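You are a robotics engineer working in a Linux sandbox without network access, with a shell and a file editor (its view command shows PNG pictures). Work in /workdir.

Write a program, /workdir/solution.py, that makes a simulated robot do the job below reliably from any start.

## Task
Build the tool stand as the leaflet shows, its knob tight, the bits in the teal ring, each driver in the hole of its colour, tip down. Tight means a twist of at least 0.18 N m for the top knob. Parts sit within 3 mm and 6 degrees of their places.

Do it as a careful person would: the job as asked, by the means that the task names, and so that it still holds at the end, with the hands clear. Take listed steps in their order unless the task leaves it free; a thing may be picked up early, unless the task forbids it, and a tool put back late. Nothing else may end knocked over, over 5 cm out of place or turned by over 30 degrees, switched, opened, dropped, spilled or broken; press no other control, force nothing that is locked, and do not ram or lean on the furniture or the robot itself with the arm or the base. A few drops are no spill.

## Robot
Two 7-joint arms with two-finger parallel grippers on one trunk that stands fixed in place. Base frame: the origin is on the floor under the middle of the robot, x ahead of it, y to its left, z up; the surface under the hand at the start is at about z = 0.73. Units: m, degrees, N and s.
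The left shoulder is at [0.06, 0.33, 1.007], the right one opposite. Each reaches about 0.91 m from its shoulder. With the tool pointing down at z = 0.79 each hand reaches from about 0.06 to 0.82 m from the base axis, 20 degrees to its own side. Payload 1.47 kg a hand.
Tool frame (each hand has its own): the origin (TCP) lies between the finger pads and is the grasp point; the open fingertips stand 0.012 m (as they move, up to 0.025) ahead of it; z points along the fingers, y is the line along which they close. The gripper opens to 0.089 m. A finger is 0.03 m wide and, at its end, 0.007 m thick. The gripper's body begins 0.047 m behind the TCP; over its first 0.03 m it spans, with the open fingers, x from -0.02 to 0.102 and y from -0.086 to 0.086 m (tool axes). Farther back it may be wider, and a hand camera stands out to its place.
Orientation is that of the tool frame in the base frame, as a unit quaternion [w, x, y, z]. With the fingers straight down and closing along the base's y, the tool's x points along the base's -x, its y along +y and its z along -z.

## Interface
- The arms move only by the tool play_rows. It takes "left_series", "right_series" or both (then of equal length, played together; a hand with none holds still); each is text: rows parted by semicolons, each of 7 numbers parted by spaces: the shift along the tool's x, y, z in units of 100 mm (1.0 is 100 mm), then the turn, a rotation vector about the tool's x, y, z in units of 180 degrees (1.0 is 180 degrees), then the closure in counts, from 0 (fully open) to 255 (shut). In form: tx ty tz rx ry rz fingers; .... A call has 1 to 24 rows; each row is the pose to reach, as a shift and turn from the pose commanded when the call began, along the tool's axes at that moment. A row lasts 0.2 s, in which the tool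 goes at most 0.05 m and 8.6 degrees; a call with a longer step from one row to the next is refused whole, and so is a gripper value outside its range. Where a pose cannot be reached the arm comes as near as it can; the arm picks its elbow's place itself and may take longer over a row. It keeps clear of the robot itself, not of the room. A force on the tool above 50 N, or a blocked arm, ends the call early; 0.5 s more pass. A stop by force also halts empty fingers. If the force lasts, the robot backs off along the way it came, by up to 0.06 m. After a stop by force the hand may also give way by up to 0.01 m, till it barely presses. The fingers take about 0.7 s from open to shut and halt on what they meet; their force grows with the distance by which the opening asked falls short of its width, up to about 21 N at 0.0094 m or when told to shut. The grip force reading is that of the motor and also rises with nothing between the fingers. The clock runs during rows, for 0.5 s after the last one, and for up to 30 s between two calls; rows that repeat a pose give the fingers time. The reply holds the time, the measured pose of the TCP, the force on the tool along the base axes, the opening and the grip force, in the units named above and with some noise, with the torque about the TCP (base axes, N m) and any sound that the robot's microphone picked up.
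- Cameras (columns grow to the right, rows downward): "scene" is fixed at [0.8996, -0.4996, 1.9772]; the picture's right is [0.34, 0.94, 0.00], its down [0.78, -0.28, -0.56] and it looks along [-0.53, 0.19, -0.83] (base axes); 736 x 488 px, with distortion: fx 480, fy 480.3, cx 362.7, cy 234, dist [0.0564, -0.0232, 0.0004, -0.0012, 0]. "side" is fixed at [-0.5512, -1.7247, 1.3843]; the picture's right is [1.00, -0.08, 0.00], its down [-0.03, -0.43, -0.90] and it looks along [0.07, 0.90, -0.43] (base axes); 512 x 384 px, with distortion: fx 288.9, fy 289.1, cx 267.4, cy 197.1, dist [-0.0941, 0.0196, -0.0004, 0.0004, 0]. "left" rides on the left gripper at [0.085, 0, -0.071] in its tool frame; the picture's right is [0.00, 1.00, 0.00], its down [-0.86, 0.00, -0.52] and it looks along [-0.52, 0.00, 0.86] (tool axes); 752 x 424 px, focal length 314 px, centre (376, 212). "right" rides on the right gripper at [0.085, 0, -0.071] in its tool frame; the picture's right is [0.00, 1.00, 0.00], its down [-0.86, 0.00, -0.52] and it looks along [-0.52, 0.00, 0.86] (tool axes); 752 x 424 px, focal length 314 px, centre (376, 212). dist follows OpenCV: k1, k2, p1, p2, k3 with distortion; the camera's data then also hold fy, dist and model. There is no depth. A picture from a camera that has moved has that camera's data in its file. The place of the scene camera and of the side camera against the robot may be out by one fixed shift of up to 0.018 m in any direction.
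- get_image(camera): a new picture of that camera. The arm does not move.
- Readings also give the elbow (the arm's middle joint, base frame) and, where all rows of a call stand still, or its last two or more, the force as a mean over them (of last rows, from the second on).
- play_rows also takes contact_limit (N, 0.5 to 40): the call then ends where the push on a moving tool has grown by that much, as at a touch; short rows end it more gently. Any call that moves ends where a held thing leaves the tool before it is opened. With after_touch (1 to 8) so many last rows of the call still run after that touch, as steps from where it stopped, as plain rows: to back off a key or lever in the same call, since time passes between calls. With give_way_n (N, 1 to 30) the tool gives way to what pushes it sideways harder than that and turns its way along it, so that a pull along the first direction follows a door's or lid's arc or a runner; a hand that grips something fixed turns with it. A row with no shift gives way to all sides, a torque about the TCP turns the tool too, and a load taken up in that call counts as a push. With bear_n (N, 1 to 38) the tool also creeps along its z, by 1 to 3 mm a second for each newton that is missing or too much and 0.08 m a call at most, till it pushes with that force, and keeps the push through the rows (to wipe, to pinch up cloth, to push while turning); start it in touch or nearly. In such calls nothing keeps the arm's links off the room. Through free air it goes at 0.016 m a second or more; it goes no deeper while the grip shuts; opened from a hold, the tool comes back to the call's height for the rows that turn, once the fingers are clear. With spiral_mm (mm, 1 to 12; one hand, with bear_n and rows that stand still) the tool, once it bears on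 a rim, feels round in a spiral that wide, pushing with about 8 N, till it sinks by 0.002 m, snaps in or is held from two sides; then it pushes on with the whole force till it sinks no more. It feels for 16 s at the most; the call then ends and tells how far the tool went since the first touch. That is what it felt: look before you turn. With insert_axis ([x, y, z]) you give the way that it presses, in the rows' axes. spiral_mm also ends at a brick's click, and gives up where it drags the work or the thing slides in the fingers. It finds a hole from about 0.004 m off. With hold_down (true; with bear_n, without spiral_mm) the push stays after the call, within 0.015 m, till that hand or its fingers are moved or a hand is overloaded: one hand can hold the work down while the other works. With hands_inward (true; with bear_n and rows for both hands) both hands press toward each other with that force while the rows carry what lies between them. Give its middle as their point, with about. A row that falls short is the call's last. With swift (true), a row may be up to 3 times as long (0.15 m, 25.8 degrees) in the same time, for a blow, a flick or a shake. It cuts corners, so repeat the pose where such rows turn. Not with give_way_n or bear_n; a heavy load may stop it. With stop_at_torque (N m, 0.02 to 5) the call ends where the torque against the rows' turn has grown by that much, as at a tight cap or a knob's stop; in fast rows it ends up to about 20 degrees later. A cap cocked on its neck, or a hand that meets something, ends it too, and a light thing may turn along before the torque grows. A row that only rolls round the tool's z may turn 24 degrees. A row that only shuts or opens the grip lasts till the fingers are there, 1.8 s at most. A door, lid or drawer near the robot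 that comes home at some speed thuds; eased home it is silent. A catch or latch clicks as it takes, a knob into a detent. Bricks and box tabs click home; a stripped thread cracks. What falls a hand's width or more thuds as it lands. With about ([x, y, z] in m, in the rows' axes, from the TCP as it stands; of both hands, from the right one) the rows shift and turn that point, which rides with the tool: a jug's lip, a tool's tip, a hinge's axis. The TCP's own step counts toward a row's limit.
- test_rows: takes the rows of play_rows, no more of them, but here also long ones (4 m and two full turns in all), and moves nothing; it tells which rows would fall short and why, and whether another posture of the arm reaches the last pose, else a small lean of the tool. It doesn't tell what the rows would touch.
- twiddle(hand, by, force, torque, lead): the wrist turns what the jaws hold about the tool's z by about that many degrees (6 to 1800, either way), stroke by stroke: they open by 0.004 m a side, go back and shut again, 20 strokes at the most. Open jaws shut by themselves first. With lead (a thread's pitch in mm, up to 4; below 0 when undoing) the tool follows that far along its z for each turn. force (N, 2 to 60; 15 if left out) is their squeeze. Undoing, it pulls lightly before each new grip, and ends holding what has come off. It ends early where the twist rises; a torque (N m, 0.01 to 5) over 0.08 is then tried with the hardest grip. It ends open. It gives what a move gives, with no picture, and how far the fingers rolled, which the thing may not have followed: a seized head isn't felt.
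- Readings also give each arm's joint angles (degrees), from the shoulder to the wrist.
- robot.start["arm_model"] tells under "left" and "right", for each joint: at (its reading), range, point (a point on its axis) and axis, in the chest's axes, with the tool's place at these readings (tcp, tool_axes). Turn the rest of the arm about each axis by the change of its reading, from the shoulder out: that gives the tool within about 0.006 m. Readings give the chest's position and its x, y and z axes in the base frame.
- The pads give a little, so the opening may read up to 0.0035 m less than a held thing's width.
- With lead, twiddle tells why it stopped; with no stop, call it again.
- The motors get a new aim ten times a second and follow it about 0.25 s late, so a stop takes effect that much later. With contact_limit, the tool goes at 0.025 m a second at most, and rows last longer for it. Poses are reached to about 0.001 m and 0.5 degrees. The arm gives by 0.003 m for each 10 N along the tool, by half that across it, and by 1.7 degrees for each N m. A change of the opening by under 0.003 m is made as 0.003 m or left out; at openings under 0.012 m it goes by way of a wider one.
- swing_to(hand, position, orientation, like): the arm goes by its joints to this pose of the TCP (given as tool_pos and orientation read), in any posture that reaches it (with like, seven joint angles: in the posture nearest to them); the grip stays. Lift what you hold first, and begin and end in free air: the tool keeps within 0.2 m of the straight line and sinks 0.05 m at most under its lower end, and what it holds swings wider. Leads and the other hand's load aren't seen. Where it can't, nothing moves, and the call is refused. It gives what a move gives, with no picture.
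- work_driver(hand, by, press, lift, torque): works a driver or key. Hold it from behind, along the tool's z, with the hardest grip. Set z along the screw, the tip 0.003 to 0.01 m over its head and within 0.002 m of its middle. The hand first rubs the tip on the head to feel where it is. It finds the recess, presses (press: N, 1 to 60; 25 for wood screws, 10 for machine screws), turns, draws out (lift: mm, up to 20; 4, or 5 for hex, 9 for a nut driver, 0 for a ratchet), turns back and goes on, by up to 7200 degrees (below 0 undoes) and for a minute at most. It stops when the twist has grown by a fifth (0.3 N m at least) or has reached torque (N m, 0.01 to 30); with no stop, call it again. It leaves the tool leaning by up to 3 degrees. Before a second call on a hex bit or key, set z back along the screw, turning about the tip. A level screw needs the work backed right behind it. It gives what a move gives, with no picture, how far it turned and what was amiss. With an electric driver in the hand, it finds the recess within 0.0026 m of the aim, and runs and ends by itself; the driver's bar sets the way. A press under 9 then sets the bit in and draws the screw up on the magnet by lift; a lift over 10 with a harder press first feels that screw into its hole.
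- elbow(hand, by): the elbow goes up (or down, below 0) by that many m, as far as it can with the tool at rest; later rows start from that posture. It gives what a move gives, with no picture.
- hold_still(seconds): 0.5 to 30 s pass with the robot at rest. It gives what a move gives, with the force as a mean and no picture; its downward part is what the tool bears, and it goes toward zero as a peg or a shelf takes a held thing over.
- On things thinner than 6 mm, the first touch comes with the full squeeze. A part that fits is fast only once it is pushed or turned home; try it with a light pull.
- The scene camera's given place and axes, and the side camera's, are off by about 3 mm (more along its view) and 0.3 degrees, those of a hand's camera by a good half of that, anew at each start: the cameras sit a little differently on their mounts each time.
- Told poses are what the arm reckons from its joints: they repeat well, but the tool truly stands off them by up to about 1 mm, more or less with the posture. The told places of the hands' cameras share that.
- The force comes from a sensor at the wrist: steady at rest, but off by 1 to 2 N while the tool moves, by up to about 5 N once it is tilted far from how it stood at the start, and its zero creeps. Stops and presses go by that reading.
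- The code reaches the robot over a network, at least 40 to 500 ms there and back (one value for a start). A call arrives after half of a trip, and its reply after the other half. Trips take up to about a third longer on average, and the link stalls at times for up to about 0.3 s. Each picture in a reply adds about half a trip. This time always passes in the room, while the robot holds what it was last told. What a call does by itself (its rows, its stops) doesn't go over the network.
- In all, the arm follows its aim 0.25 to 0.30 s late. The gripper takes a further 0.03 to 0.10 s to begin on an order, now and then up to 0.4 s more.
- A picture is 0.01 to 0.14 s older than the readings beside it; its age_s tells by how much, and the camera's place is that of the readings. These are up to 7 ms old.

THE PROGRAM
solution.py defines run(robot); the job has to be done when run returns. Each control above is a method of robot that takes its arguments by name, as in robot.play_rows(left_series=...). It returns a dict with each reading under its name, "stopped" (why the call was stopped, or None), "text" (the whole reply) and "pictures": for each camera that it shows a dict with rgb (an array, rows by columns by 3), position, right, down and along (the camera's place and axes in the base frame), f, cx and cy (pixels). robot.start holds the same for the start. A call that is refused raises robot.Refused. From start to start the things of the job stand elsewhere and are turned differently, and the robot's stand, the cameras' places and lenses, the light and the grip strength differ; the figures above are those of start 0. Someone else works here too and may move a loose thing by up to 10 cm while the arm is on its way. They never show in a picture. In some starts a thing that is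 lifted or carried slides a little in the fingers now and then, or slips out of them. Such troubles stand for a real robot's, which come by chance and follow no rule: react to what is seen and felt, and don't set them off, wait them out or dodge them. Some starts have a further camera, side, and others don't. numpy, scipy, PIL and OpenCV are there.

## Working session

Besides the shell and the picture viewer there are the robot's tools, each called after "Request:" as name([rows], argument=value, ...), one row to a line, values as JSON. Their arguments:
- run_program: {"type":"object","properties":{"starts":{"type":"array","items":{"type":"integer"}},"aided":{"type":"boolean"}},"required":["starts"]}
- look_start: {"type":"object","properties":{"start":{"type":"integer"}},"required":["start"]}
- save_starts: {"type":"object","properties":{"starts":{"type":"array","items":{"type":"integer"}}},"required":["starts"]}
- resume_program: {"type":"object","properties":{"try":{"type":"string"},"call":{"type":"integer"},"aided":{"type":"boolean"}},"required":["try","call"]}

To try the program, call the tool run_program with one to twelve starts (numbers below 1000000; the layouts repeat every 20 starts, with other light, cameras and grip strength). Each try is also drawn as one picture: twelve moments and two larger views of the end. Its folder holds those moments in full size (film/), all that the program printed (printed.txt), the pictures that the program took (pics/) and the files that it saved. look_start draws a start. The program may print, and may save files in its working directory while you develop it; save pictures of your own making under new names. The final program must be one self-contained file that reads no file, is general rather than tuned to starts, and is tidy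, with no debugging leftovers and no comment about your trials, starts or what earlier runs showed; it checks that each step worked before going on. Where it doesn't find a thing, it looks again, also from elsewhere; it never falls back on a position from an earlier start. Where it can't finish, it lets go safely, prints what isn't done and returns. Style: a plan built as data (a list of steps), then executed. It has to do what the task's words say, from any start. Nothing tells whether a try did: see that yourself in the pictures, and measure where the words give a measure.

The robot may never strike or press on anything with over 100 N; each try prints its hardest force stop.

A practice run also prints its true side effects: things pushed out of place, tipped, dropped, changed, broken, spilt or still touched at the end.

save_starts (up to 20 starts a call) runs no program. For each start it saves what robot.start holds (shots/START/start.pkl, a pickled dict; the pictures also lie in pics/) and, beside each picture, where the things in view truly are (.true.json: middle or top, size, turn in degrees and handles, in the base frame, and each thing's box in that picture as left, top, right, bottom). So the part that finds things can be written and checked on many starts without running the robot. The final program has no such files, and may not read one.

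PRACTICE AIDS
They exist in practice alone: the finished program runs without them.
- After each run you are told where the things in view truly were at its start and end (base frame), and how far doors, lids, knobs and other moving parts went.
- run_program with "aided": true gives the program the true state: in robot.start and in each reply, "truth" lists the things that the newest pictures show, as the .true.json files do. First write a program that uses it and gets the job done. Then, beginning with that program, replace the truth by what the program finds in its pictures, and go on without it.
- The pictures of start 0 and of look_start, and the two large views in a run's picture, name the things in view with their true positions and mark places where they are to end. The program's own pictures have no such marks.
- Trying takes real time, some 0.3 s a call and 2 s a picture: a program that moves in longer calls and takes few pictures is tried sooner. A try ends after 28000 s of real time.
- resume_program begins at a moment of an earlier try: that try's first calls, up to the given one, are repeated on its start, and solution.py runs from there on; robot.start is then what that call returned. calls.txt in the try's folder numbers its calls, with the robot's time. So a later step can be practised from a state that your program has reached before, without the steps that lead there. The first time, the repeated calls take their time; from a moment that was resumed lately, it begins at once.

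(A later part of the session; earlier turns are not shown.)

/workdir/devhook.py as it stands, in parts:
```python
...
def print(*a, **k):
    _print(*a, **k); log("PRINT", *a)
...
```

View /workdir/v/end.png

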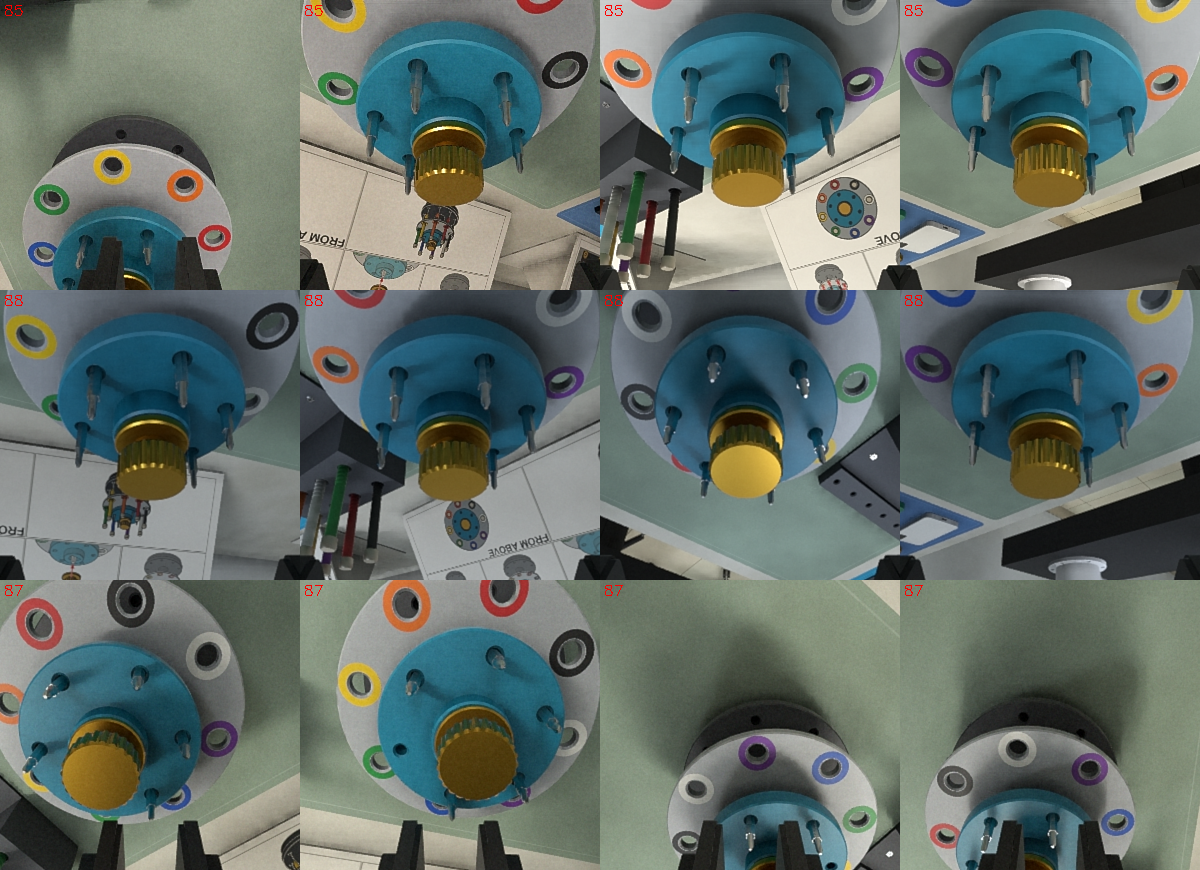

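Request:
run_program(starts=[136,137,138,139,140,141,142,143,144,145,146,147])

```text
start 136: the program ran to its end; ended at 1011 s after 450 calls; force stops 0; side effects: none; picture: runs/044_start136/film.png
truly, at the start (base frame, m): well disc middle [0.448, 0.07, 0.744], turned 25.0 degrees; spacer tube middle [0.485, -0.253, 0.745], turned -19.0 degrees; colour disc middle [0.631, 0.116, 0.741], turned -94.0 degrees; bit ring middle [0.466, -0.092, 0.741], turned 86.0 degrees; precision driver middle [0.664, -0.277, 0.795], turned -90.0 degrees; precision driver middle [0.626, -0.313, 0.795], turned -90.0 degrees; precision driver middle [0.664, -0.349, 0.795], turned -90.0 degrees; precision driver middle [0.626, -0.241, 0.795], turned -90.0 degrees; precision driver middle [0.626, -0.349, 0.795], turned -90.0 degrees; precision driver middle [0.664, -0.313, 0.795], turned -90.0 degrees; precision driver middle [0.626, -0.277, 0.795], turned -90.0 degrees; precision driver middle [0.664, -0.241, 0.795], turned -90.0 degrees; spare bit middle [0.548, -0.232, 0.748], turned -90.0 degrees; spare bit middle [0.548, -0.257, 0.748], turned -90.0 degrees; spare bit middle [0.548, -0.282, 0.748], turned -90.0 degrees; spare bit middle [0.548, -0.307, 0.748], turned -90.0 degrees
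truly, at the end (base frame, m): well disc middle [0.591, -0.09, 0.762], turned -90.0 degrees; spacer tube middle [0.591, -0.089, 0.791], turned -69.0 degrees; colour disc middle [0.591, -0.09, 0.817], turned -90.0 degrees; bit ring middle [0.591, -0.09, 0.839], turned -90.0 degrees; precision driver middle [0.537, -0.091, 0.813], turned -40.0 degrees; precision driver middle [0.553, -0.127, 0.813], turned -100.0 degrees; precision driver middle [0.591, -0.144, 0.813], turned -70.0 degrees; precision driver middle [0.628, -0.127, 0.813], turned -71.0 degrees; precision driver middle [0.644, -0.091, 0.813], turned -40.0 degrees; precision driver middle [0.628, -0.053, 0.813], turned 169.0 degrees; precision driver middle [0.591, -0.038, 0.813], turned -80.0 degrees; precision driver middle [0.554, -0.053, 0.813], turned -61.0 degrees; spare bit middle [0.607, -0.063, 0.846], turned -139.0 degrees; spare bit middle [0.621, -0.09, 0.846], turned 159.0 degrees; spare bit middle [0.575, -0.063, 0.846], turned -70.0 degrees; spare bit middle [0.606, -0.116, 0.846], turned 100.0 degrees
put bit 2 in the teal ring: the bit 2 slipped out of the fingers

start 137: the program ran to its end; ended at 1276 s after 563 calls; force stops 0; side effects: none; picture: runs/044_start137/film.png
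truly, at the start (base frame, m): well disc middle [0.409, 0.145, 0.744], turned -45.0 degrees; spacer tube middle [0.377, -0.299, 0.745], turned 133.0 degrees; colour disc middle [0.592, 0.144, 0.741], turned -13.0 degrees; bit ring middle [0.389, -0.166, 0.741], turned 115.0 degrees; precision driver middle [0.614, -0.227, 0.795], turned -90.0 degrees; precision driver middle [0.576, -0.263, 0.795], turned -90.0 degrees; precision driver middle [0.614, -0.299, 0.795], turned -90.0 degrees; precision driver middle [0.576, -0.191, 0.795], turned -90.0 degrees; precision driver middle [0.576, -0.299, 0.795], turned -90.0 degrees; precision driver middle [0.614, -0.263, 0.795], turned -90.0 degrees; precision driver middle [0.576, -0.227, 0.795], turned -90.0 degrees; precision driver middle [0.614, -0.191, 0.795], turned -90.0 degrees; spare bit middle [0.498, -0.182, 0.748], turned -90.0 degrees; spare bit middle [0.498, -0.207, 0.748], turned -90.0 degrees; spare bit middle [0.498, -0.232, 0.748], turned -90.0 degrees; spare bit middle [0.498, -0.257, 0.748], turned -90.0 degrees
truly, at the end (base frame, m): well disc middle [0.54, -0.04, 0.762], turned -89.0 degrees; spacer tube middle [0.54, -0.039, 0.791], turned 63.0 degrees; colour disc middle [0.54, -0.039, 0.817], turned -90.0 degrees; bit ring middle [0.54, -0.04, 0.839], turned -90.0 degrees; precision driver middle [0.488, -0.039, 0.813], turned -49.0 degrees; precision driver middle [0.504, -0.077, 0.813], turned 166.0 degrees; precision driver middle [0.541, -0.092, 0.813], turned -80.0 degrees; precision driver middle [0.578, -0.076, 0.813], turned -69.0 degrees; precision driver middle [0.594, -0.039, 0.813], turned -91.0 degrees; precision driver middle [0.579, -0.002, 0.813], turned -30.0 degrees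; precision driver middle [0.539, 0.014, 0.813], turned -89.0 degrees; precision driver middle [0.503, -0.002, 0.813], turned -80.0 degrees; spare bit middle [0.556, -0.013, 0.846], turned -140.0 degrees; spare bit middle [0.572, -0.04, 0.846], turned 160.0 degrees; spare bit middle [0.525, -0.013, 0.846], turned -81.0 degrees; spare bit middle [0.556, -0.067, 0.846], turned 100.0 degrees
put the well disc on the post: the left arm stopped on its way: stopped in row 1 (left hand): the held thing left the tool; the commanded pose is now the measured one
put the teal ring on the post: the right arm stopped on its way: stopped in row 4 (right hand): the held thing left the tool; the commanded pose is now the measured one
put the matching driver in hole 1: the right arm stopped on its way: stopped in row 11 (right hand): the held thing left the tool; the commanded pose is now the measured one

start 138: the program ran to its end; ended at 1220 s after 513 calls; force stops 0; side effects: none; picture: runs/044_start138/film.png
truly, at the start (base frame, m): well disc middle [0.313, 0.204, 0.744], turned -25.0 degrees; spacer tube middle [0.341, -0.004, 0.745], turned 6.0 degrees; colour disc middle [0.49, 0.199, 0.741], turned 9.0 degrees; bit ring middle [0.249, -0.246, 0.741], turned -169.0 degrees; precision driver middle [0.514, -0.177, 0.795], turned -90.0 degrees; precision driver middle [0.476, -0.213, 0.795], turned -90.0 degrees; precision driver middle [0.514, -0.249, 0.795], turned -90.0 degrees; precision driver middle [0.476, -0.141, 0.795], turned -90.0 degrees; precision driver middle [0.476, -0.249, 0.795], turned -90.0 degrees; precision driver middle [0.514, -0.213, 0.795], turned -90.0 degrees; precision driver middle [0.476, -0.177, 0.795], turned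 -90.0 degrees; precision driver middle [0.514, -0.141, 0.795], turned -90.0 degrees; spare bit middle [0.398, -0.133, 0.748], turned -90.0 degrees; spare bit middle [0.398, -0.158, 0.748], turned -90.0 degrees; spare bit middle [0.398, -0.183, 0.748], turned -90.0 degrees; spare bit middle [0.398, -0.208, 0.748], turned -90.0 degrees
truly, at the end (base frame, m): well disc middle [0.44, 0.01, 0.762], turned -90.0 degrees; colour disc middle [0.44, 0.009, 0.817], turned -90.0 degrees; bit ring middle [0.44, 0.01, 0.839], turned -90.0 degrees; precision driver middle [0.388, 0.01, 0.813], turned -80.0 degrees; precision driver middle [0.402, -0.028, 0.813], turned -57.0 degrees; precision driver middle [0.441, -0.044, 0.813], turned -111.0 degrees; precision driver middle [0.477, -0.028, 0.813], turned -101.0 degrees; precision driver middle [0.493, 0.008, 0.813], turned -50.0 degrees; precision driver middle [0.479, 0.047, 0.813], turned -30.0 degrees; precision driver middle [0.441, 0.062, 0.813], turned -86.0 degrees; precision driver middle [0.403, 0.046, 0.813], turned -70.0 degrees; spare bit middle [0.456, 0.037, 0.846], turned -140.0 degrees; spare bit middle [0.472, 0.011, 0.846], turned 160.0 degrees; spare bit middle [0.425, 0.037, 0.846], turned -70.0 degrees; spare bit middle [0.41, 0.01, 0.846], turned -10.0 degrees; spare bit middle [0.426, -0.016, 0.846], turned 171.0 degrees
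put the teal ring on the post: the teal ring is turned another way than it seemed
put bit 3 in the teal ring: the right arm stopped on its way: stopped in row 14 (right hand): the held thing left the tool; the commanded pose is now the measured one

start 139: the program ran to its end; ended at 1003 s after 483 calls; force stops 0; side effects: none; picture: runs/044_start139/film.png
truly, at the start (base frame, m): well disc middle [0.336, 0.137, 0.744], turned -25.0 degrees; spacer tube middle [0.365, -0.285, 0.745], turned -83.0 degrees; colour disc middle [0.515, 0.133, 0.741], turned -83.0 degrees; bit ring middle [0.339, -0.104, 0.741], turned -121.0 degrees; precision driver middle [0.564, -0.277, 0.795], turned -90.0 degrees; precision driver middle [0.526, -0.313, 0.795], turned -90.0 degrees; precision driver middle [0.564, -0.349, 0.795], turned -90.0 degrees; precision driver middle [0.526, -0.241, 0.795], turned -90.0 degrees; precision driver middle [0.526, -0.349, 0.795], turned -90.0 degrees; precision driver middle [0.564, -0.313, 0.795], turned -90.0 degrees; precision driver middle [0.526, -0.277, 0.795], turned -90.0 degrees; precision driver middle [0.564, -0.241, 0.795], turned -90.0 degrees; spare bit middle [0.448, -0.233, 0.748], turned -90.0 degrees; spare bit middle [0.448, -0.258, 0.748], turned -90.0 degrees; spare bit middle [0.448, -0.283, 0.748], turned -90.0 degrees; spare bit middle [0.448, -0.308, 0.748], turned -90.0 degrees
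truly, at the end (base frame, m): well disc middle [0.489, -0.09, 0.762], turned -90.0 degrees; spacer tube middle [0.489, -0.089, 0.791], turned -117.0 degrees; colour disc middle [0.49, -0.09, 0.817], turned -90.0 degrees; bit ring middle [0.49, -0.09, 0.839], turned -91.0 degrees; precision driver middle [0.437, -0.09, 0.813], turned -50.0 degrees; precision driver middle [0.453, -0.127, 0.813], turned -30.0 degrees; precision driver middle [0.49, -0.143, 0.813], turned -100.0 degrees; precision driver middle [0.528, -0.127, 0.813], turned -70.0 degrees; precision driver middle [0.543, -0.089, 0.813], turned -41.0 degrees; precision driver middle [0.527, -0.053, 0.813], turned -30.0 degrees; precision driver middle [0.489, -0.036, 0.813], turned -81.0 degrees; precision driver middle [0.453, -0.052, 0.813], turned -70.0 degrees; spare bit middle [0.505, -0.064, 0.846], turned -141.0 degrees; spare bit middle [0.521, -0.091, 0.846], turned -134.0 degrees; spare bit middle [0.475, -0.063, 0.846], turned -81.0 degrees; spare bit middle [0.505, -0.118, 0.846], turned 99.0 degrees
put bit 5 in the teal ring: the right arm stopped on its way: stopped in row 10 (right hand): the held thing left the tool; the commanded pose is now the measured one

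start 140: the program ran to its end; ended at 992 s after 443 calls; force stops 0; side effects: none; picture: runs/044_start140/film.png
truly, at the start (base frame, m): well disc middle [0.466, 0.246, 0.744], turned -86.0 degrees; spacer tube middle [0.497, -0.026, 0.745], turned 8.0 degrees; colour disc middle [0.635, 0.202, 0.741], turned -88.0 degrees; bit ring middle [0.423, -0.256, 0.741], turned -2.0 degrees; precision driver middle [0.664, -0.177, 0.795], turned -90.0 degrees; precision driver middle [0.626, -0.213, 0.795], turned -90.0 degrees; precision driver middle [0.664, -0.249, 0.795], turned -90.0 degrees; precision driver middle [0.626, -0.141, 0.795], turned -90.0 degrees; precision driver middle [0.626, -0.249, 0.795], turned -90.0 degrees; precision driver middle [0.664, -0.213, 0.795], turned -90.0 degrees; precision driver middle [0.626, -0.177, 0.795], turned -90.0 degrees; precision driver middle [0.664, -0.141, 0.795], turned -90.0 degrees; spare bit middle [0.548, -0.132, 0.748], turned -90.0 degrees; spare bit middle [0.548, -0.157, 0.748], turned -90.0 degrees; spare bit middle [0.548, -0.182, 0.748], turned -90.0 degrees; spare bit middle [0.548, -0.207, 0.748], turned -90.0 degrees
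truly, at the end (base frame, m): well disc middle [0.59, 0.01, 0.762], turned -89.0 degrees; spacer tube middle [0.59, 0.01, 0.791], turned 80.0 degrees; colour disc middle [0.59, 0.01, 0.817], turned -90.0 degrees; bit ring middle [0.59, 0.01, 0.839], turned -89.0 degrees; precision driver middle [0.538, 0.01, 0.813], turned -79.0 degrees; precision driver middle [0.554, -0.028, 0.813], turned -39.0 degrees; precision driver middle [0.59, -0.043, 0.813], turned -80.0 degrees; precision driver middle [0.627, -0.027, 0.813], turned -80.0 degrees; precision driver middle [0.643, 0.009, 0.813], turned -19.0 degrees; precision driver middle [0.628, 0.049, 0.813], turned -59.0 degrees; precision driver middle [0.589, 0.063, 0.813], turned -89.0 degrees; precision driver middle [0.553, 0.047, 0.813], turned -79.0 degrees; spare bit middle [0.605, 0.037, 0.846], turned -140.0 degrees; spare bit middle [0.622, 0.011, 0.846], turned 161.0 degrees; spare bit middle [0.574, 0.037, 0.846], turned -78.0 degrees; spare bit middle [0.606, -0.017, 0.846], turned 101.0 degrees

start 141: the program ran to its end; ended at 1137 s after 478 calls; force stops 0; side effects: none; picture: runs/044_start141/film.png
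truly, at the start (base frame, m): well disc middle [0.349, 0.34, 0.744], turned -117.0 degrees; spacer tube middle [0.358, 0.012, 0.745], turned 55.0 degrees; colour disc middle [0.536, 0.297, 0.741], turned -100.0 degrees; bit ring middle [0.341, -0.132, 0.741], turned 103.0 degrees; precision driver middle [0.564, -0.077, 0.795], turned -90.0 degrees; precision driver middle [0.526, -0.113, 0.795], turned -90.0 degrees; precision driver middle [0.564, -0.149, 0.795], turned -90.0 degrees; precision driver middle [0.526, -0.041, 0.795], turned -90.0 degrees; precision driver middle [0.526, -0.149, 0.795], turned -90.0 degrees; precision driver middle [0.564, -0.113, 0.795], turned -90.0 degrees; precision driver middle [0.526, -0.077, 0.795], turned -90.0 degrees; precision driver middle [0.564, -0.041, 0.795], turned -90.0 degrees; spare bit middle [0.448, -0.032, 0.748], turned -90.0 degrees; spare bit middle [0.448, -0.057, 0.748], turned -90.0 degrees; spare bit middle [0.448, -0.082, 0.748], turned -90.0 degrees; spare bit middle [0.448, -0.107, 0.748], turned -90.0 degrees
truly, at the end (base frame, m): well disc middle [0.49, 0.111, 0.762], turned -89.0 degrees; spacer tube middle [0.49, 0.111, 0.791], turned 147.0 degrees; colour disc middle [0.49, 0.11, 0.817], turned -90.0 degrees; bit ring middle [0.49, 0.11, 0.839], turned -91.0 degrees; precision driver middle [0.437, 0.11, 0.813], turned -108.0 degrees; precision driver middle [0.452, 0.073, 0.813], turned -39.0 degrees; precision driver middle [0.491, 0.057, 0.813], turned -100.0 degrees; precision driver middle [0.529, 0.073, 0.813], turned -89.0 degrees; precision driver middle [0.542, 0.11, 0.813], turned -49.0 degrees; precision driver middle [0.528, 0.148, 0.813], turned -101.0 degrees; precision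 driver middle [0.489, 0.163, 0.813], turned -90.0 degrees; precision driver middle [0.453, 0.148, 0.813], turned -140.0 degrees; spare bit middle [0.506, 0.137, 0.846], turned -141.0 degrees; spare bit middle [0.521, 0.11, 0.846], turned 169.0 degrees; spare bit middle [0.475, 0.137, 0.846], turned -62.0 degrees; spare bit middle [0.506, 0.083, 0.846], turned 49.0 degrees
put the teal ring on the post: the left arm stopped on its way: stopped in row 10 (left hand): the held thing left the tool; the commanded pose is now the measured one
put the teal ring on the post: the teal ring slipped out of the fingers
screw the knob tight: the knob is not where it was

start 142: the program ran to its end; ended at 924 s after 409 calls; force stops 0; side effects: none; picture: runs/044_start142/film.png
truly, at the start (base frame, m): well disc middle [0.384, 0.147, 0.744], turned 127.0 degrees; spacer tube middle [0.444, -0.12, 0.745], turned -10.0 degrees; colour disc middle [0.59, 0.169, 0.741], turned -78.0 degrees; bit ring middle [0.403, -0.257, 0.741], turned -132.0 degrees; precision driver middle [0.614, -0.227, 0.795], turned -90.0 degrees; precision driver middle [0.576, -0.263, 0.795], turned -90.0 degrees; precision driver middle [0.614, -0.299, 0.795], turned -90.0 degrees; precision driver middle [0.576, -0.191, 0.795], turned -90.0 degrees; precision driver middle [0.576, -0.299, 0.795], turned -90.0 degrees; precision driver middle [0.614, -0.263, 0.795], turned -90.0 degrees; precision driver middle [0.576, -0.227, 0.795], turned -90.0 degrees; precision driver middle [0.614, -0.191, 0.795], turned -90.0 degrees; spare bit middle [0.498, -0.182, 0.748], turned -90.0 degrees; spare bit middle [0.498, -0.207, 0.748], turned -90.0 degrees; spare bit middle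 [0.498, -0.232, 0.748], turned -90.0 degrees; spare bit middle [0.498, -0.257, 0.748], turned -90.0 degrees
truly, at the end (base frame, m): well disc middle [0.54, -0.04, 0.762], turned -90.0 degrees; spacer tube middle [0.541, -0.04, 0.791], turned -101.0 degrees; colour disc middle [0.54, -0.04, 0.817], turned -90.0 degrees; bit ring middle [0.54, -0.04, 0.839], turned -90.0 degrees; precision driver middle [0.488, -0.04, 0.813], turned -49.0 degrees; precision driver middle [0.502, -0.078, 0.813], turned -60.0 degrees; precision driver middle [0.54, -0.094, 0.813], turned -100.0 degrees; precision driver middle [0.578, -0.077, 0.813], turned -100.0 degrees; precision driver middle [0.593, -0.039, 0.813], turned -49.0 degrees; precision driver middle [0.579, -0.003, 0.813], turned -39.0 degrees; precision driver middle [0.54, 0.013, 0.813], turned -90.0 degrees; precision driver middle [0.504, -0.003, 0.813], turned -69.0 degrees; spare bit middle [0.556, -0.013, 0.846], turned -140.0 degrees; spare bit middle [0.571, -0.04, 0.846], turned 160.0 degrees; spare bit middle [0.525, -0.013, 0.846], turned -70.0 degrees; spare bit middle [0.556, -0.067, 0.846], turned 100.0 degrees

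start 143: the program ran to its end; ended at 896 s after 409 calls; force stops 0; side effects: none; picture: runs/044_start143/film.png
truly, at the start (base frame, m): well disc middle [0.39, 0.244, 0.744], turned -102.0 degrees; spacer tube middle [0.451, -0.092, 0.745], turned -169.0 degrees; colour disc middle [0.568, 0.242, 0.741], turned -75.0 degrees; bit ring middle [0.364, -0.117, 0.741], turned 76.0 degrees; precision driver middle [0.614, -0.177, 0.795], turned -90.0 degrees; precision driver middle [0.576, -0.213, 0.795], turned -90.0 degrees; precision driver middle [0.614, -0.249, 0.795], turned -90.0 degrees; precision driver middle [0.576, -0.141, 0.795], turned -90.0 degrees; precision driver middle [0.576, -0.249, 0.795], turned -90.0 degrees; precision driver middle [0.614, -0.213, 0.795], turned -90.0 degrees; precision driver middle [0.576, -0.177, 0.795], turned -90.0 degrees; precision driver middle [0.614, -0.141, 0.795], turned -90.0 degrees; spare bit middle [0.498, -0.132, 0.748], turned -90.0 degrees; spare bit middle [0.498, -0.157, 0.748], turned -90.0 degrees; spare bit middle [0.498, -0.182, 0.748], turned -90.0 degrees; spare bit middle [0.498, -0.207, 0.748], turned -90.0 degrees
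truly, at the end (base frame, m): well disc middle [0.54, 0.009, 0.762], turned -90.0 degrees; spacer tube middle [0.54, 0.01, 0.791], turned 119.0 degrees; colour disc middle [0.54, 0.01, 0.817], turned -91.0 degrees; bit ring middle [0.54, 0.01, 0.839], turned -91.0 degrees; precision driver middle [0.488, 0.01, 0.813], turned -80.0 degrees; precision driver middle [0.501, -0.027, 0.813], turned -51.0 degrees; precision driver middle [0.54, -0.044, 0.813], turned -101.0 degrees; precision driver middle [0.576, -0.028, 0.813], turned -101.0 degrees; precision driver middle [0.592, 0.01, 0.813], turned -51.0 degrees; precision driver middle [0.579, 0.047, 0.813], turned -30.0 degrees; precision driver middle [0.54, 0.064, 0.813], turned -91.0 degrees; precision driver middle [0.504, 0.048, 0.813], turned -70.0 degrees; spare bit middle [0.555, 0.037, 0.846], turned -141.0 degrees; spare bit middle [0.571, 0.01, 0.846], turned 159.0 degrees; spare bit middle [0.525, 0.037, 0.846], turned -71.0 degrees; spare bit middle [0.509, 0.011, 0.846], turned -12.0 degrees

start 144: the program ran to its end; ended at 966 s after 420 calls; force stops 0; side effects: none; picture: runs/044_start144/film.png
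truly, at the start (base frame, m): well disc middle [0.364, 0.019, 0.744], turned 27.0 degrees; spacer tube middle [0.572, 0.093, 0.745], turned 133.0 degrees; colour disc middle [0.5, 0.207, 0.741], turned -94.0 degrees; bit ring middle [0.372, -0.145, 0.741], turned -68.0 degrees; precision driver middle [0.614, -0.227, 0.795], turned -90.0 degrees; precision driver middle [0.576, -0.263, 0.795], turned -90.0 degrees; precision driver middle [0.614, -0.299, 0.795], turned -90.0 degrees; precision driver middle [0.576, -0.191, 0.795], turned -90.0 degrees; precision driver middle [0.576, -0.299, 0.795], turned -90.0 degrees; precision driver middle [0.614, -0.263, 0.795], turned -90.0 degrees; precision driver middle [0.576, -0.227, 0.795], turned -90.0 degrees; precision driver middle [0.614, -0.191, 0.795], turned -90.0 degrees; spare bit middle [0.498, -0.182, 0.748], turned -90.0 degrees; spare bit middle [0.498, -0.207, 0.748], turned -90.0 degrees; spare bit middle [0.498, -0.232, 0.748], turned -90.0 degrees; spare bit middle [0.498, -0.257, 0.748], turned -90.0 degrees
truly, at the end (base frame, m): well disc middle [0.54, -0.039, 0.762], turned -90.0 degrees; colour disc middle [0.54, -0.04, 0.817], turned -90.0 degrees; bit ring middle [0.54, -0.04, 0.839], turned -90.0 degrees; precision driver middle [0.488, -0.04, 0.813], turned -40.0 degrees; precision driver middle [0.504, -0.078, 0.813], turned -30.0 degrees; precision driver middle [0.541, -0.094, 0.813], turned -80.0 degrees; precision driver middle [0.578, -0.077, 0.813], turned -79.0 degrees; precision driver middle [0.594, -0.041, 0.813], turned -40.0 degrees; precision driver middle [0.579, -0.003, 0.813], turned -30.0 degrees; precision driver middle [0.54, 0.013, 0.813], turned -89.0 degrees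; precision driver middle [0.504, -0.003, 0.813], turned -80.0 degrees; spare bit middle [0.556, -0.013, 0.846], turned -141.0 degrees; spare bit middle [0.571, -0.04, 0.846], turned 160.0 degrees; spare bit middle [0.525, -0.013, 0.846], turned -80.0 degrees; spare bit middle [0.556, -0.066, 0.846], turned 99.0 degrees; spare bit middle [0.51, -0.04, 0.846], turned -10.0 degrees

start 145: the program ran to its end; ended at 1103 s after 475 calls; force stops 0; side effects: none; picture: runs/044_start145/film.png
truly, at the start (base frame, m): well disc middle [0.432, 0.067, 0.744], turned 93.0 degrees; spacer tube middle [0.35, -0.192, 0.745], turned -44.0 degrees; colour disc middle [0.598, 0.105, 0.741], turned 89.0 degrees; bit ring middle [0.4, -0.36, 0.741], turned -37.0 degrees; precision driver middle [0.614, -0.277, 0.795], turned -90.0 degrees; precision driver middle [0.576, -0.313, 0.795], turned -90.0 degrees; precision driver middle [0.614, -0.349, 0.795], turned -90.0 degrees; precision driver middle [0.576, -0.241, 0.795], turned -90.0 degrees; precision driver middle [0.576, -0.349, 0.795], turned -90.0 degrees; precision driver middle [0.614, -0.313, 0.795], turned -90.0 degrees; precision driver middle [0.576, -0.277, 0.795], turned -90.0 degrees; precision driver middle [0.614, -0.241, 0.795], turned -90.0 degrees; spare bit middle [0.498, -0.232, 0.748], turned -90.0 degrees; spare bit middle [0.498, -0.257, 0.748], turned -90.0 degrees; spare bit middle [0.498, -0.282, 0.748], turned -90.0 degrees; spare bit middle [0.498, -0.307, 0.748], turned -90.0 degrees
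truly, at the end (base frame, m): well disc middle [0.54, -0.091, 0.762], turned -91.0 degrees; spacer tube middle [0.539, -0.089, 0.791], turned -114.0 degrees; colour disc middle [0.54, -0.09, 0.817], turned -91.0 degrees; bit ring middle [0.54, -0.09, 0.839], turned -91.0 degrees; precision driver middle [0.488, -0.089, 0.813], turned -50.0 degrees; precision driver middle [0.501, -0.127, 0.813], turned -51.0 degrees; precision driver middle [0.538, -0.144, 0.813], turned -101.0 degrees; precision driver middle [0.576, -0.128, 0.813], turned -101.0 degrees; precision driver middle [0.592, -0.091, 0.813], turned -50.0 degrees; precision driver middle [0.577, -0.054, 0.813], turned -41.0 degrees; precision driver middle [0.54, -0.037, 0.813], turned -91.0 degrees; precision driver middle [0.504, -0.052, 0.813], turned -80.0 degrees; spare bit middle [0.555, -0.064, 0.846], turned -170.0 degrees; spare bit middle [0.57, -0.09, 0.846], turned 91.0 degrees; spare bit middle [0.525, -0.063, 0.846], turned -81.0 degrees; spare bit middle [0.555, -0.117, 0.846], turned 99.0 degrees
put bit 5 in the teal ring: the right arm stopped on its way: stopped in row 9 (right hand): the held thing left the tool; the commanded pose is now the measured one

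start 146: the program ran to its end; ended at 1031 s after 480 calls; force stops 0; side effects: none; picture: runs/044_start146/film.png
truly, at the start (base frame, m): well disc middle [0.348, 0.227, 0.744], turned -78.0 degrees; spacer tube middle [0.448, -0.084, 0.745], turned -169.0 degrees; colour disc middle [0.526, 0.208, 0.741], turned -107.0 degrees; bit ring middle [0.308, -0.134, 0.741], turned 135.0 degrees; precision driver middle [0.564, -0.177, 0.795], turned -90.0 degrees; precision driver middle [0.526, -0.213, 0.795], turned -90.0 degrees; precision driver middle [0.564, -0.249, 0.795], turned -90.0 degrees; precision driver middle [0.526, -0.141, 0.795], turned -90.0 degrees; precision driver middle [0.526, -0.249, 0.795], turned -90.0 degrees; precision driver middle [0.564, -0.213, 0.795], turned -90.0 degrees; precision driver middle [0.526, -0.177, 0.795], turned -90.0 degrees; precision driver middle [0.564, -0.141, 0.795], turned -90.0 degrees; spare bit middle [0.448, -0.132, 0.748], turned -90.0 degrees; spare bit middle [0.448, -0.157, 0.748], turned -90.0 degrees; spare bit middle [0.448, -0.182, 0.748], turned -90.0 degrees; spare bit middle [0.448, -0.207, 0.748], turned -90.0 degrees
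truly, at the end (base frame, m): well disc middle [0.49, 0.01, 0.762], turned -90.0 degrees; spacer tube middle [0.491, 0.01, 0.791], turned -129.0 degrees; colour disc middle [0.49, 0.01, 0.817], turned -90.0 degrees; bit ring middle [0.49, 0.01, 0.839], turned -90.0 degrees; precision driver middle [0.438, 0.011, 0.813], turned -80.0 degrees; precision driver middle [0.452, -0.027, 0.813], turned -51.0 degrees; precision driver middle [0.491, -0.043, 0.813], turned -111.0 degrees; precision driver middle [0.527, -0.027, 0.813], turned -91.0 degrees; precision driver middle [0.543, 0.011, 0.813], turned -49.0 degrees; precision driver middle [0.529, 0.048, 0.813], turned -30.0 degrees; precision driver middle [0.49, 0.064, 0.813], turned -89.0 degrees; precision driver middle [0.454, 0.048, 0.813], turned -79.0 degrees; spare bit middle [0.506, 0.036, 0.846], turned -140.0 degrees; spare bit middle [0.522, 0.01, 0.846], turned 160.0 degrees; spare bit middle [0.476, 0.037, 0.846], turned -54.0 degrees; spare bit middle [0.506, -0.017, 0.846], turned 135.0 degrees
put bit 4 in the teal ring: the bit 4 slipped out of the fingers
put bit 3 in the teal ring: the bit 3 slipped out of the fingers

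start 147: the program ran to its end; ended at 1235 s after 526 calls; force stops 0; side effects: none; picture: runs/044_start147/film.png
truly, at the start (base frame, m): well disc middle [0.493, 0.115, 0.744], turned -174.0 degrees; spacer tube middle [0.497, 0.265, 0.745], turned 112.0 degrees; colour disc middle [0.679, 0.131, 0.741], turned 177.0 degrees; bit ring middle [0.456, -0.207, 0.741], turned -36.0 degrees; precision driver middle [0.664, -0.227, 0.795], turned -90.0 degrees; precision driver middle [0.626, -0.263, 0.795], turned -90.0 degrees; precision driver middle [0.664, -0.299, 0.795], turned -90.0 degrees; precision driver middle [0.626, -0.191, 0.795], turned -90.0 degrees; precision driver middle [0.626, -0.299, 0.795], turned -90.0 degrees; precision driver middle [0.664, -0.263, 0.795], turned -90.0 degrees; precision driver middle [0.626, -0.227, 0.795], turned -90.0 degrees; precision driver middle [0.664, -0.191, 0.795], turned -90.0 degrees; spare bit middle [0.548, -0.182, 0.748], turned -90.0 degrees; spare bit middle [0.548, -0.207, 0.748], turned -90.0 degrees; spare bit middle [0.548, -0.232, 0.748], turned -90.0 degrees; spare bit middle [0.548, -0.257, 0.748], turned -90.0 degrees
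truly, at the end (base frame, m): well disc middle [0.59, -0.04, 0.762], turned -89.0 degrees; colour disc middle [0.59, -0.04, 0.817], turned -89.0 degrees; bit ring middle [0.59, -0.04, 0.839], turned -90.0 degrees; precision driver middle [0.538, -0.04, 0.813], turned -49.0 degrees; precision driver middle [0.552, -0.078, 0.813], turned -49.0 degrees; precision driver middle [0.591, -0.093, 0.813], turned -112.0 degrees; precision driver middle [0.629, -0.077, 0.813], turned -69.0 degrees; precision driver middle [0.644, -0.04, 0.813], turned -49.0 degrees; precision driver middle [0.628, -0.002, 0.813], turned -39.0 degrees; precision driver middle [0.59, 0.013, 0.813], turned -89.0 degrees; precision driver middle [0.553, -0.003, 0.813], turned -68.0 degrees; spare bit middle [0.606, -0.014, 0.846], turned -140.0 degrees; spare bit middle [0.622, -0.04, 0.846], turned 159.0 degrees; spare bit middle [0.575, -0.013, 0.846], turned 107.0 degrees; spare bit middle [0.606, -0.066, 0.846], turned 100.0 degrees; spare bit middle [0.56, -0.04, 0.846], turned -10.0 degrees
put the spacer tube on the post: the spacer tube is not where it was
put bit 4 in the teal ring: the right arm stopped on its way: stopped in row 7 (right hand): the held thing left the tool; the commanded pose is now the measured one
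```

```bash
cd /workdir && cat v/endm.py; for k in 0 3 6 9; do python3 v/endm.py 044 $k && cp v/end.png v/end_$k.png; done; ls runs/044_start136; cat runs/044_start136/printed.txt; grep -h twiddle runs/044_start*/calls.txt | wc -l
```

```text
# montage of the last close-ups of each try, cropped round the stand
import sys,glob,cv2,json,numpy as np
rows=[]
for d in sorted(glob.glob('/workdir/runs/'+sys.argv[1]+'*')):
    ps=sorted([p for p in glob.glob(d+'/pics/*.png') if 'left' in p or 'right' in p],key=lambda f:int(f.split('/')[-1].split('_')[0]))[-4:]
    tiles=[]
    for p in ps:
        im=cv2.imread(p); t=im[0:330,226:526].copy(); cv2.putText(t,d.split('start')[-1],(3,15),0,0.5,(0,0,255),1); tiles.append(t)
    rows.append(np.hstack(tiles))
n=int(sys.argv[2]) if len(sys.argv)>2 else 0
cv2.imwrite('/workdir/v/end.png',np.vstack(rows[n:n+3]))
calls.txt
film
film.png
pics
printed.txt
solution.py
put bit 2 in the teal ring: the bit 2 slipped out of the fingers
36
```

View /workdir/v/end_0.png

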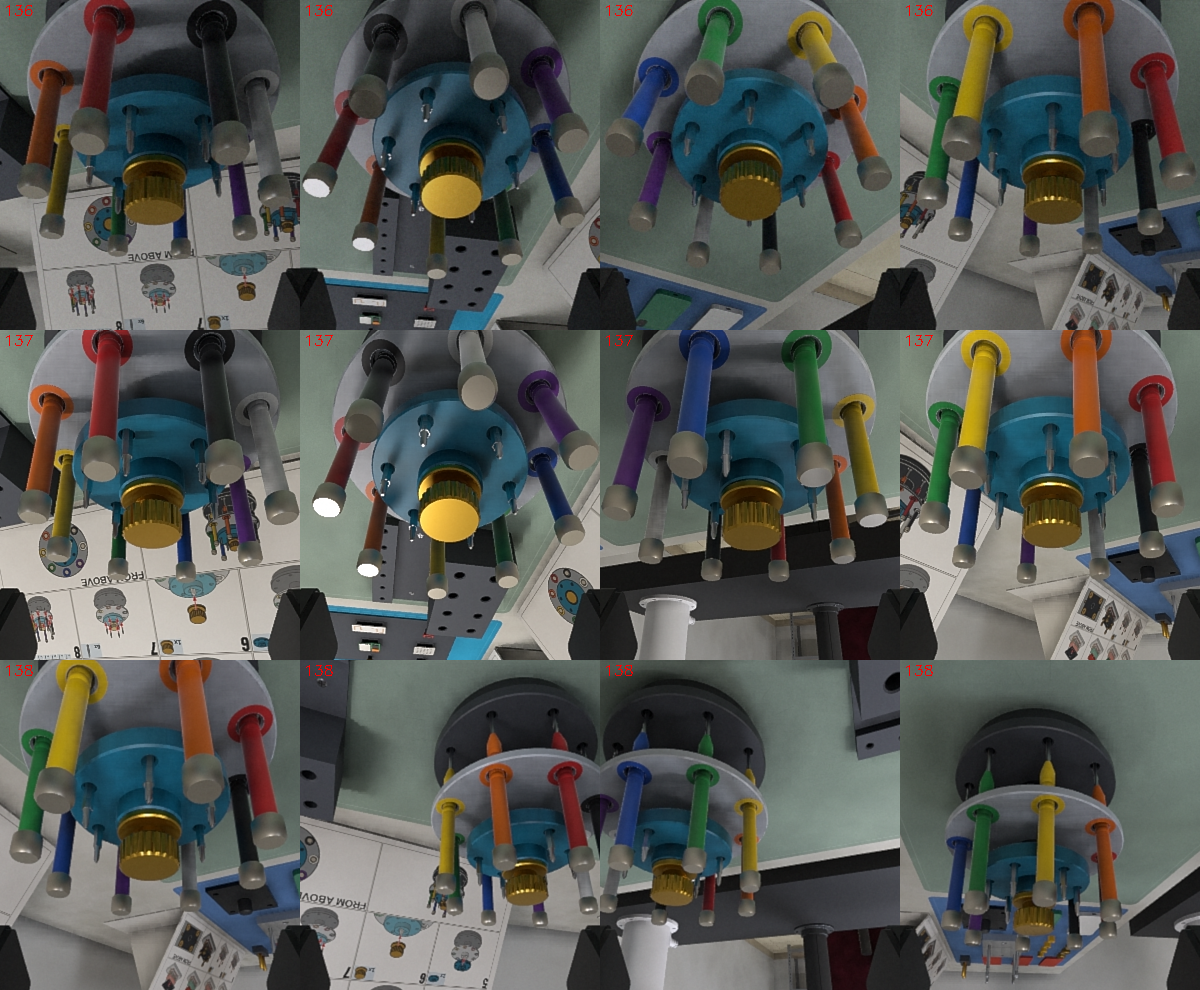

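View /workdir/v/end_3.png

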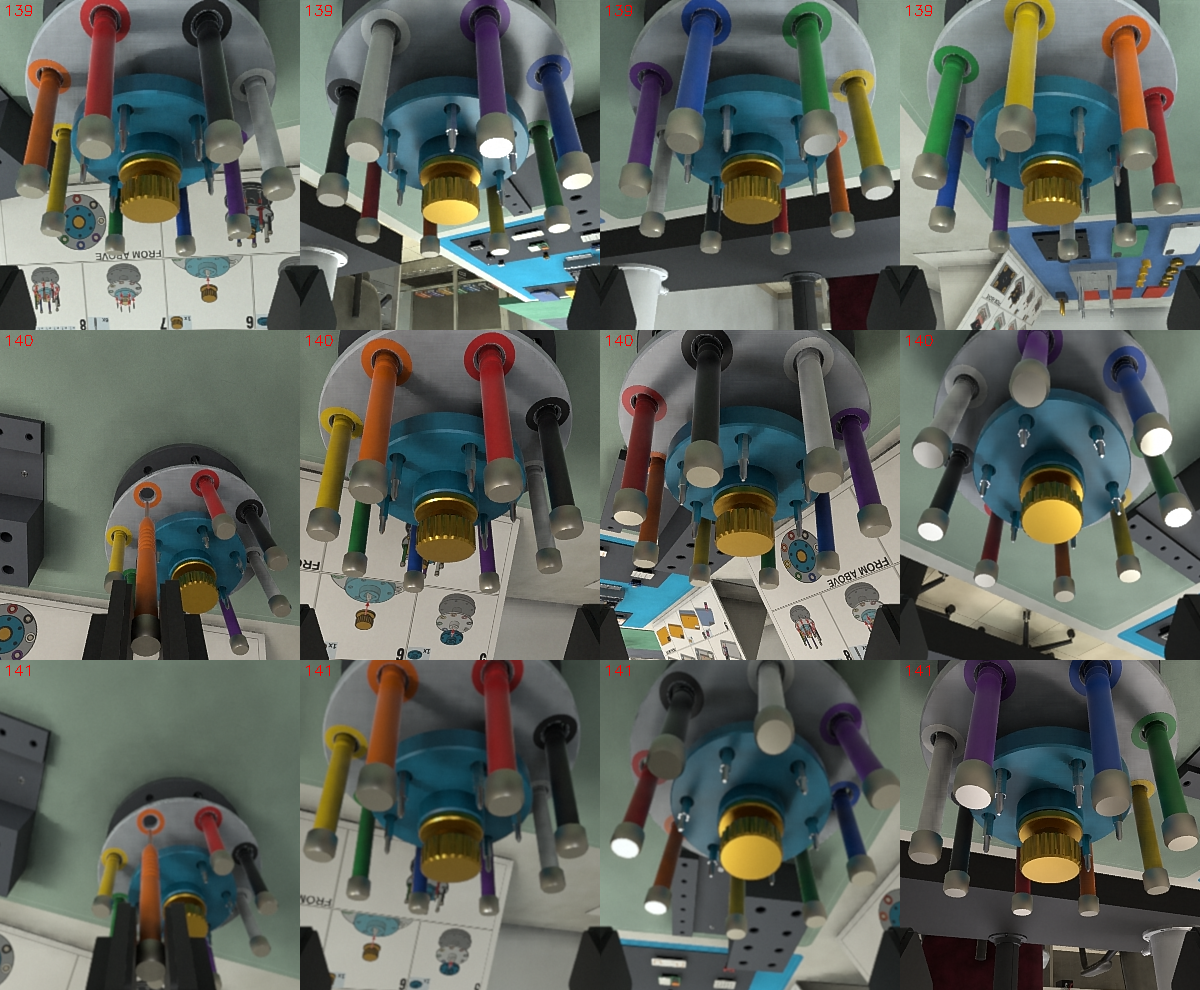

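View /workdir/v/end_6.png

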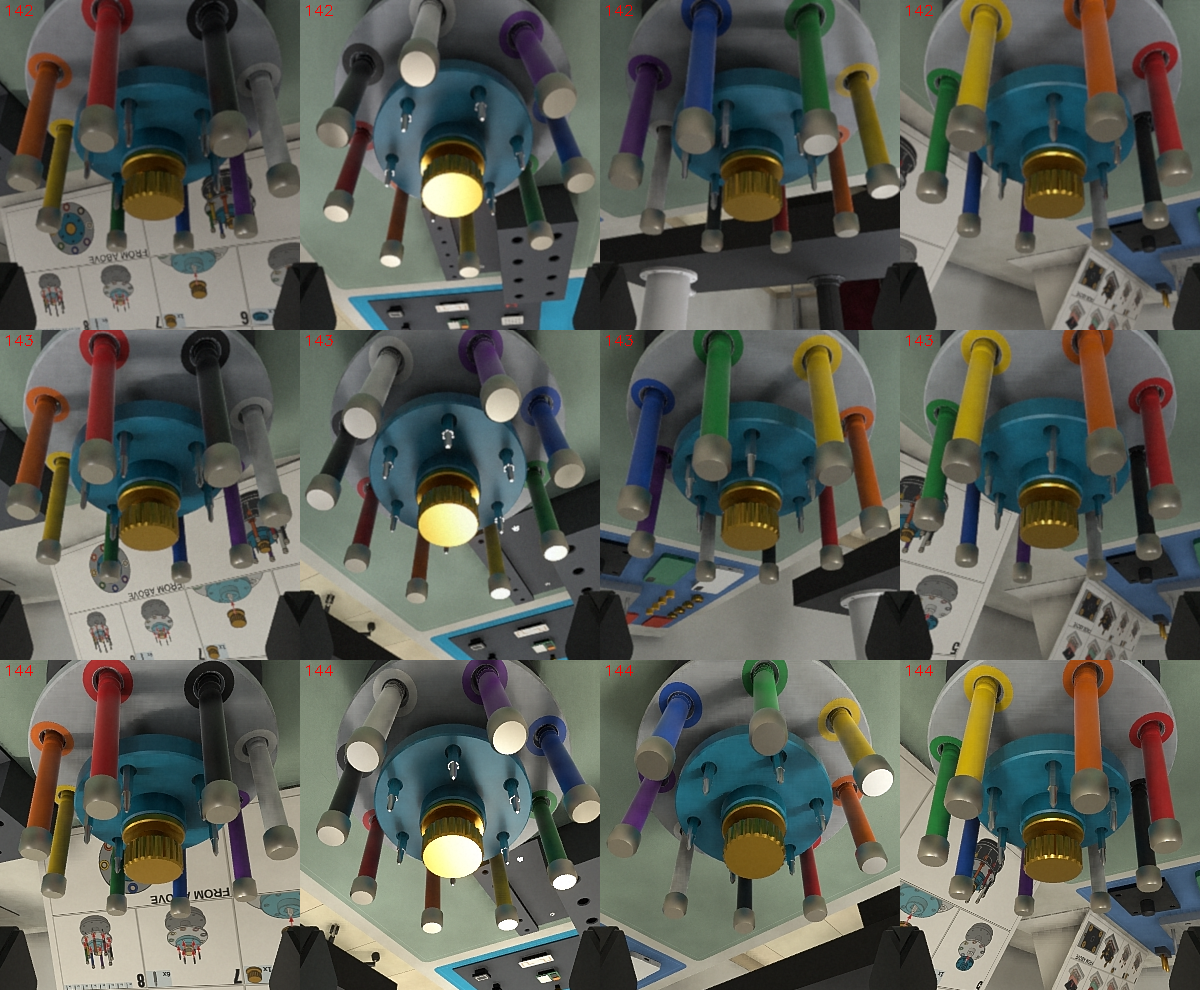

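View /workdir/v/end_9.png

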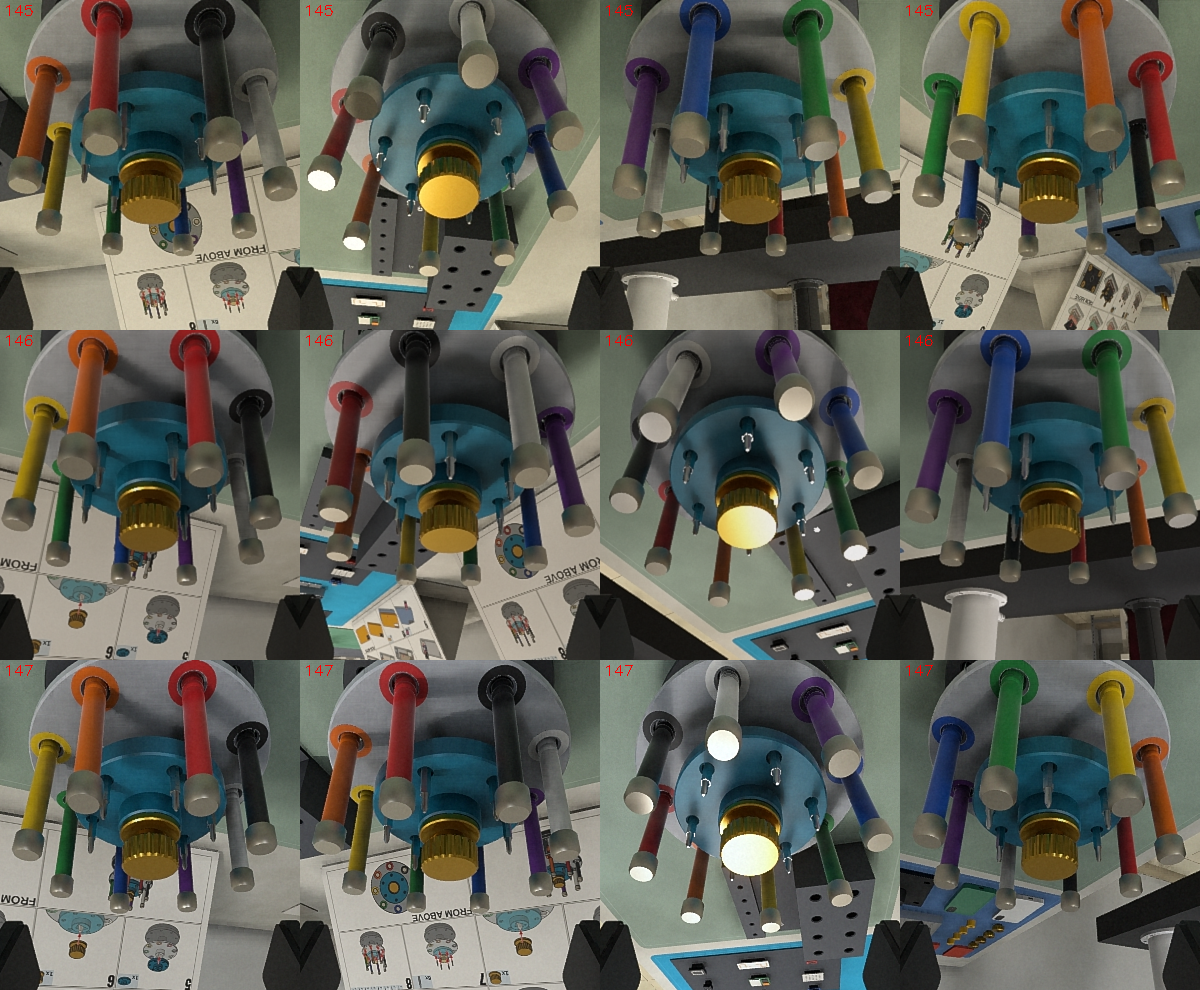

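```bash
cd /workdir && grep -h twiddle runs/044_start138/calls.txt | cut -c1-300; for d in runs/044_start*; do echo -n "$(basename $d) "; grep -c twiddle $d/calls.txt | tr '\n' ' '; grep twiddle $d/calls.txt | tail -1 | cut -c1-220; done; cmp solution.py runs/044_start147/solution.py && echo same; grep -nE "open\(|pickle|import |truth|log\(|TODO|debug|start [0-9]|trial" solution.py; grep -n "print(" solution.py; grep -n "#" solution.py | cut -c1-150; ls runs/044_start138/pics | wc -l; python3 - <<'E'
import glob,cv2,numpy as np
ps=sorted([p for p in glob.glob('/workdir/runs/044_start138/pics/*.png') if 'left' in p or 'right' in p],key=lambda f:int(f.split('/')[-1].split('_')[0]))
print([p.split('/')[-1] for p in ps[-40:]])
sel=ps[-40:]
tiles=[]
for p in sel:
    im=cv2.imread(p); t=cv2.resize(im[0:330,226:526],(150,165)); cv2.putText(t,p.split('/')[-1][:3],(3,12),0,0.4,(0,0,255),1); tiles.append(t)
cv2.imwrite('/workdir/v/m.png',np.vstack([np.hstack(tiles[i:i+8]) for i in range(0,40,8)]))
E
```

```text
126 279.7 s twiddle
127 340.6 s twiddle
128 374.1 s twiddle
044_start136 3 121 372.8 s twiddle
044_start137 3 180 509.9 s twiddle
044_start138 3 128 374.1 s twiddle
044_start139 3 120 344.1 s twiddle
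044_start140 3 122 366.5 s twiddle
044_start141 3 187 552.8 s twiddle
044_start142 3 120 366.9 s twiddle
044_start143 3 120 353.0 s twiddle
044_start144 3 133 399.3 s twiddle
044_start145 3 122 393.1 s twiddle
044_start146 3 120 352.1 s twiddle
044_start147 3 143 446.2 s twiddle
same
6:import itertools
7:from collections import Counter
8:from dataclasses import dataclass, field
9:from functools import cached_property, lru_cache, partial
11:import cv2
12:import numpy as np
13:from scipy.optimize import linear_sum_assignment
14:from scipy.spatial.transform import Rotation
585:        self.white = np.log(np.median(self.rgb, (0, 1)) + 4)
592:            self.white = np.median(np.log(self.sample(self.rgb, self.project(spots)) + 4), 0)
597:        red, green, blue = np.moveaxis(np.log(rgb + 4) - self.white, -1, 0)
827:            now, before = np.log(picture.rgb + 20), np.log(picture.sample(earlier.rgb, places + slip) + 20)
929:        self.layers = np.dstack([np.log(picture.rgb + 20), np.float32(depth * (cv2.dilate(known, np.ones((3, 3))) == 0))])
1664:    trials = [(rests, *settle(kind, rests, places, ground)) for rests in rests_of(kind)]
1665:    trials.append(([np.eye(4)], np.zeros(len(on_post), int), on_post))
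1666:    suspects = [found for trial in trials for picture in pictures for found in search(kind, *trial, picture)[:2]]
2578:        print(mishap)
2588:            print(f"{step.text}: {mishap}")
2616:        print("not done:", step.text)
21:# ---------------------------------------------------------------- frames
90:# ---------------------------------------------------------------- shapes
239:# ---------------------------------------------------------------- the hand
319:# ---------------------------------------------------------------- the kit (mm)
524:# ---------------------------------------------------------------- pictures
804:# ---------------------------------------------------------------- finding a fallen bit or driver
1027:# ---------------------------------------------------------------- arms
1180:# ---------------------------------------------------------------- room to move
1292:# ---------------------------------------------------------------- the bench and what is on it
1384:    # ------------------------------------------------------------ moving about
1436:    # ------------------------------------------------------------ looking
1515:    # ------------------------------------------------------------ keeping track of things
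1575:# ---------------------------------------------------------------- finding the parts
1804:# ---------------------------------------------------------------- choosing how to hold a part
1937:# ---------------------------------------------------------------- taking parts and putting them down
2258:# ---------------------------------------------------------------- putting parts in place
2376:# ---------------------------------------------------------------- the steps
2514:# ---------------------------------------------------------------- the plan
224
['334_right.png', '344_right.png', '351_right.png', '358_right.png', '364_right.png', '370_right.png', '374_right.png', '377_right.png', '383_left.png', '387_left.png', '391_left.png', '395_left.png', '399_left.png', '402_left.png', '405_left.png', '408_left.png', '416_right.png', '421_right.png', '427_right.png', '438_right.png', '444_right.png', '452_right.png', '458_right.png', '467_right.png', '473_right.png', '481_right.png', '487_right.png', '496_right.png', '502_right.png', '510_right.png', '516_right.png', '525_right.png', '531_right.png', '538_right.png', '541_right.png', '544_right.png', '547_right.png', '552_right.png', '556_right.png', '559_right.png']
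```

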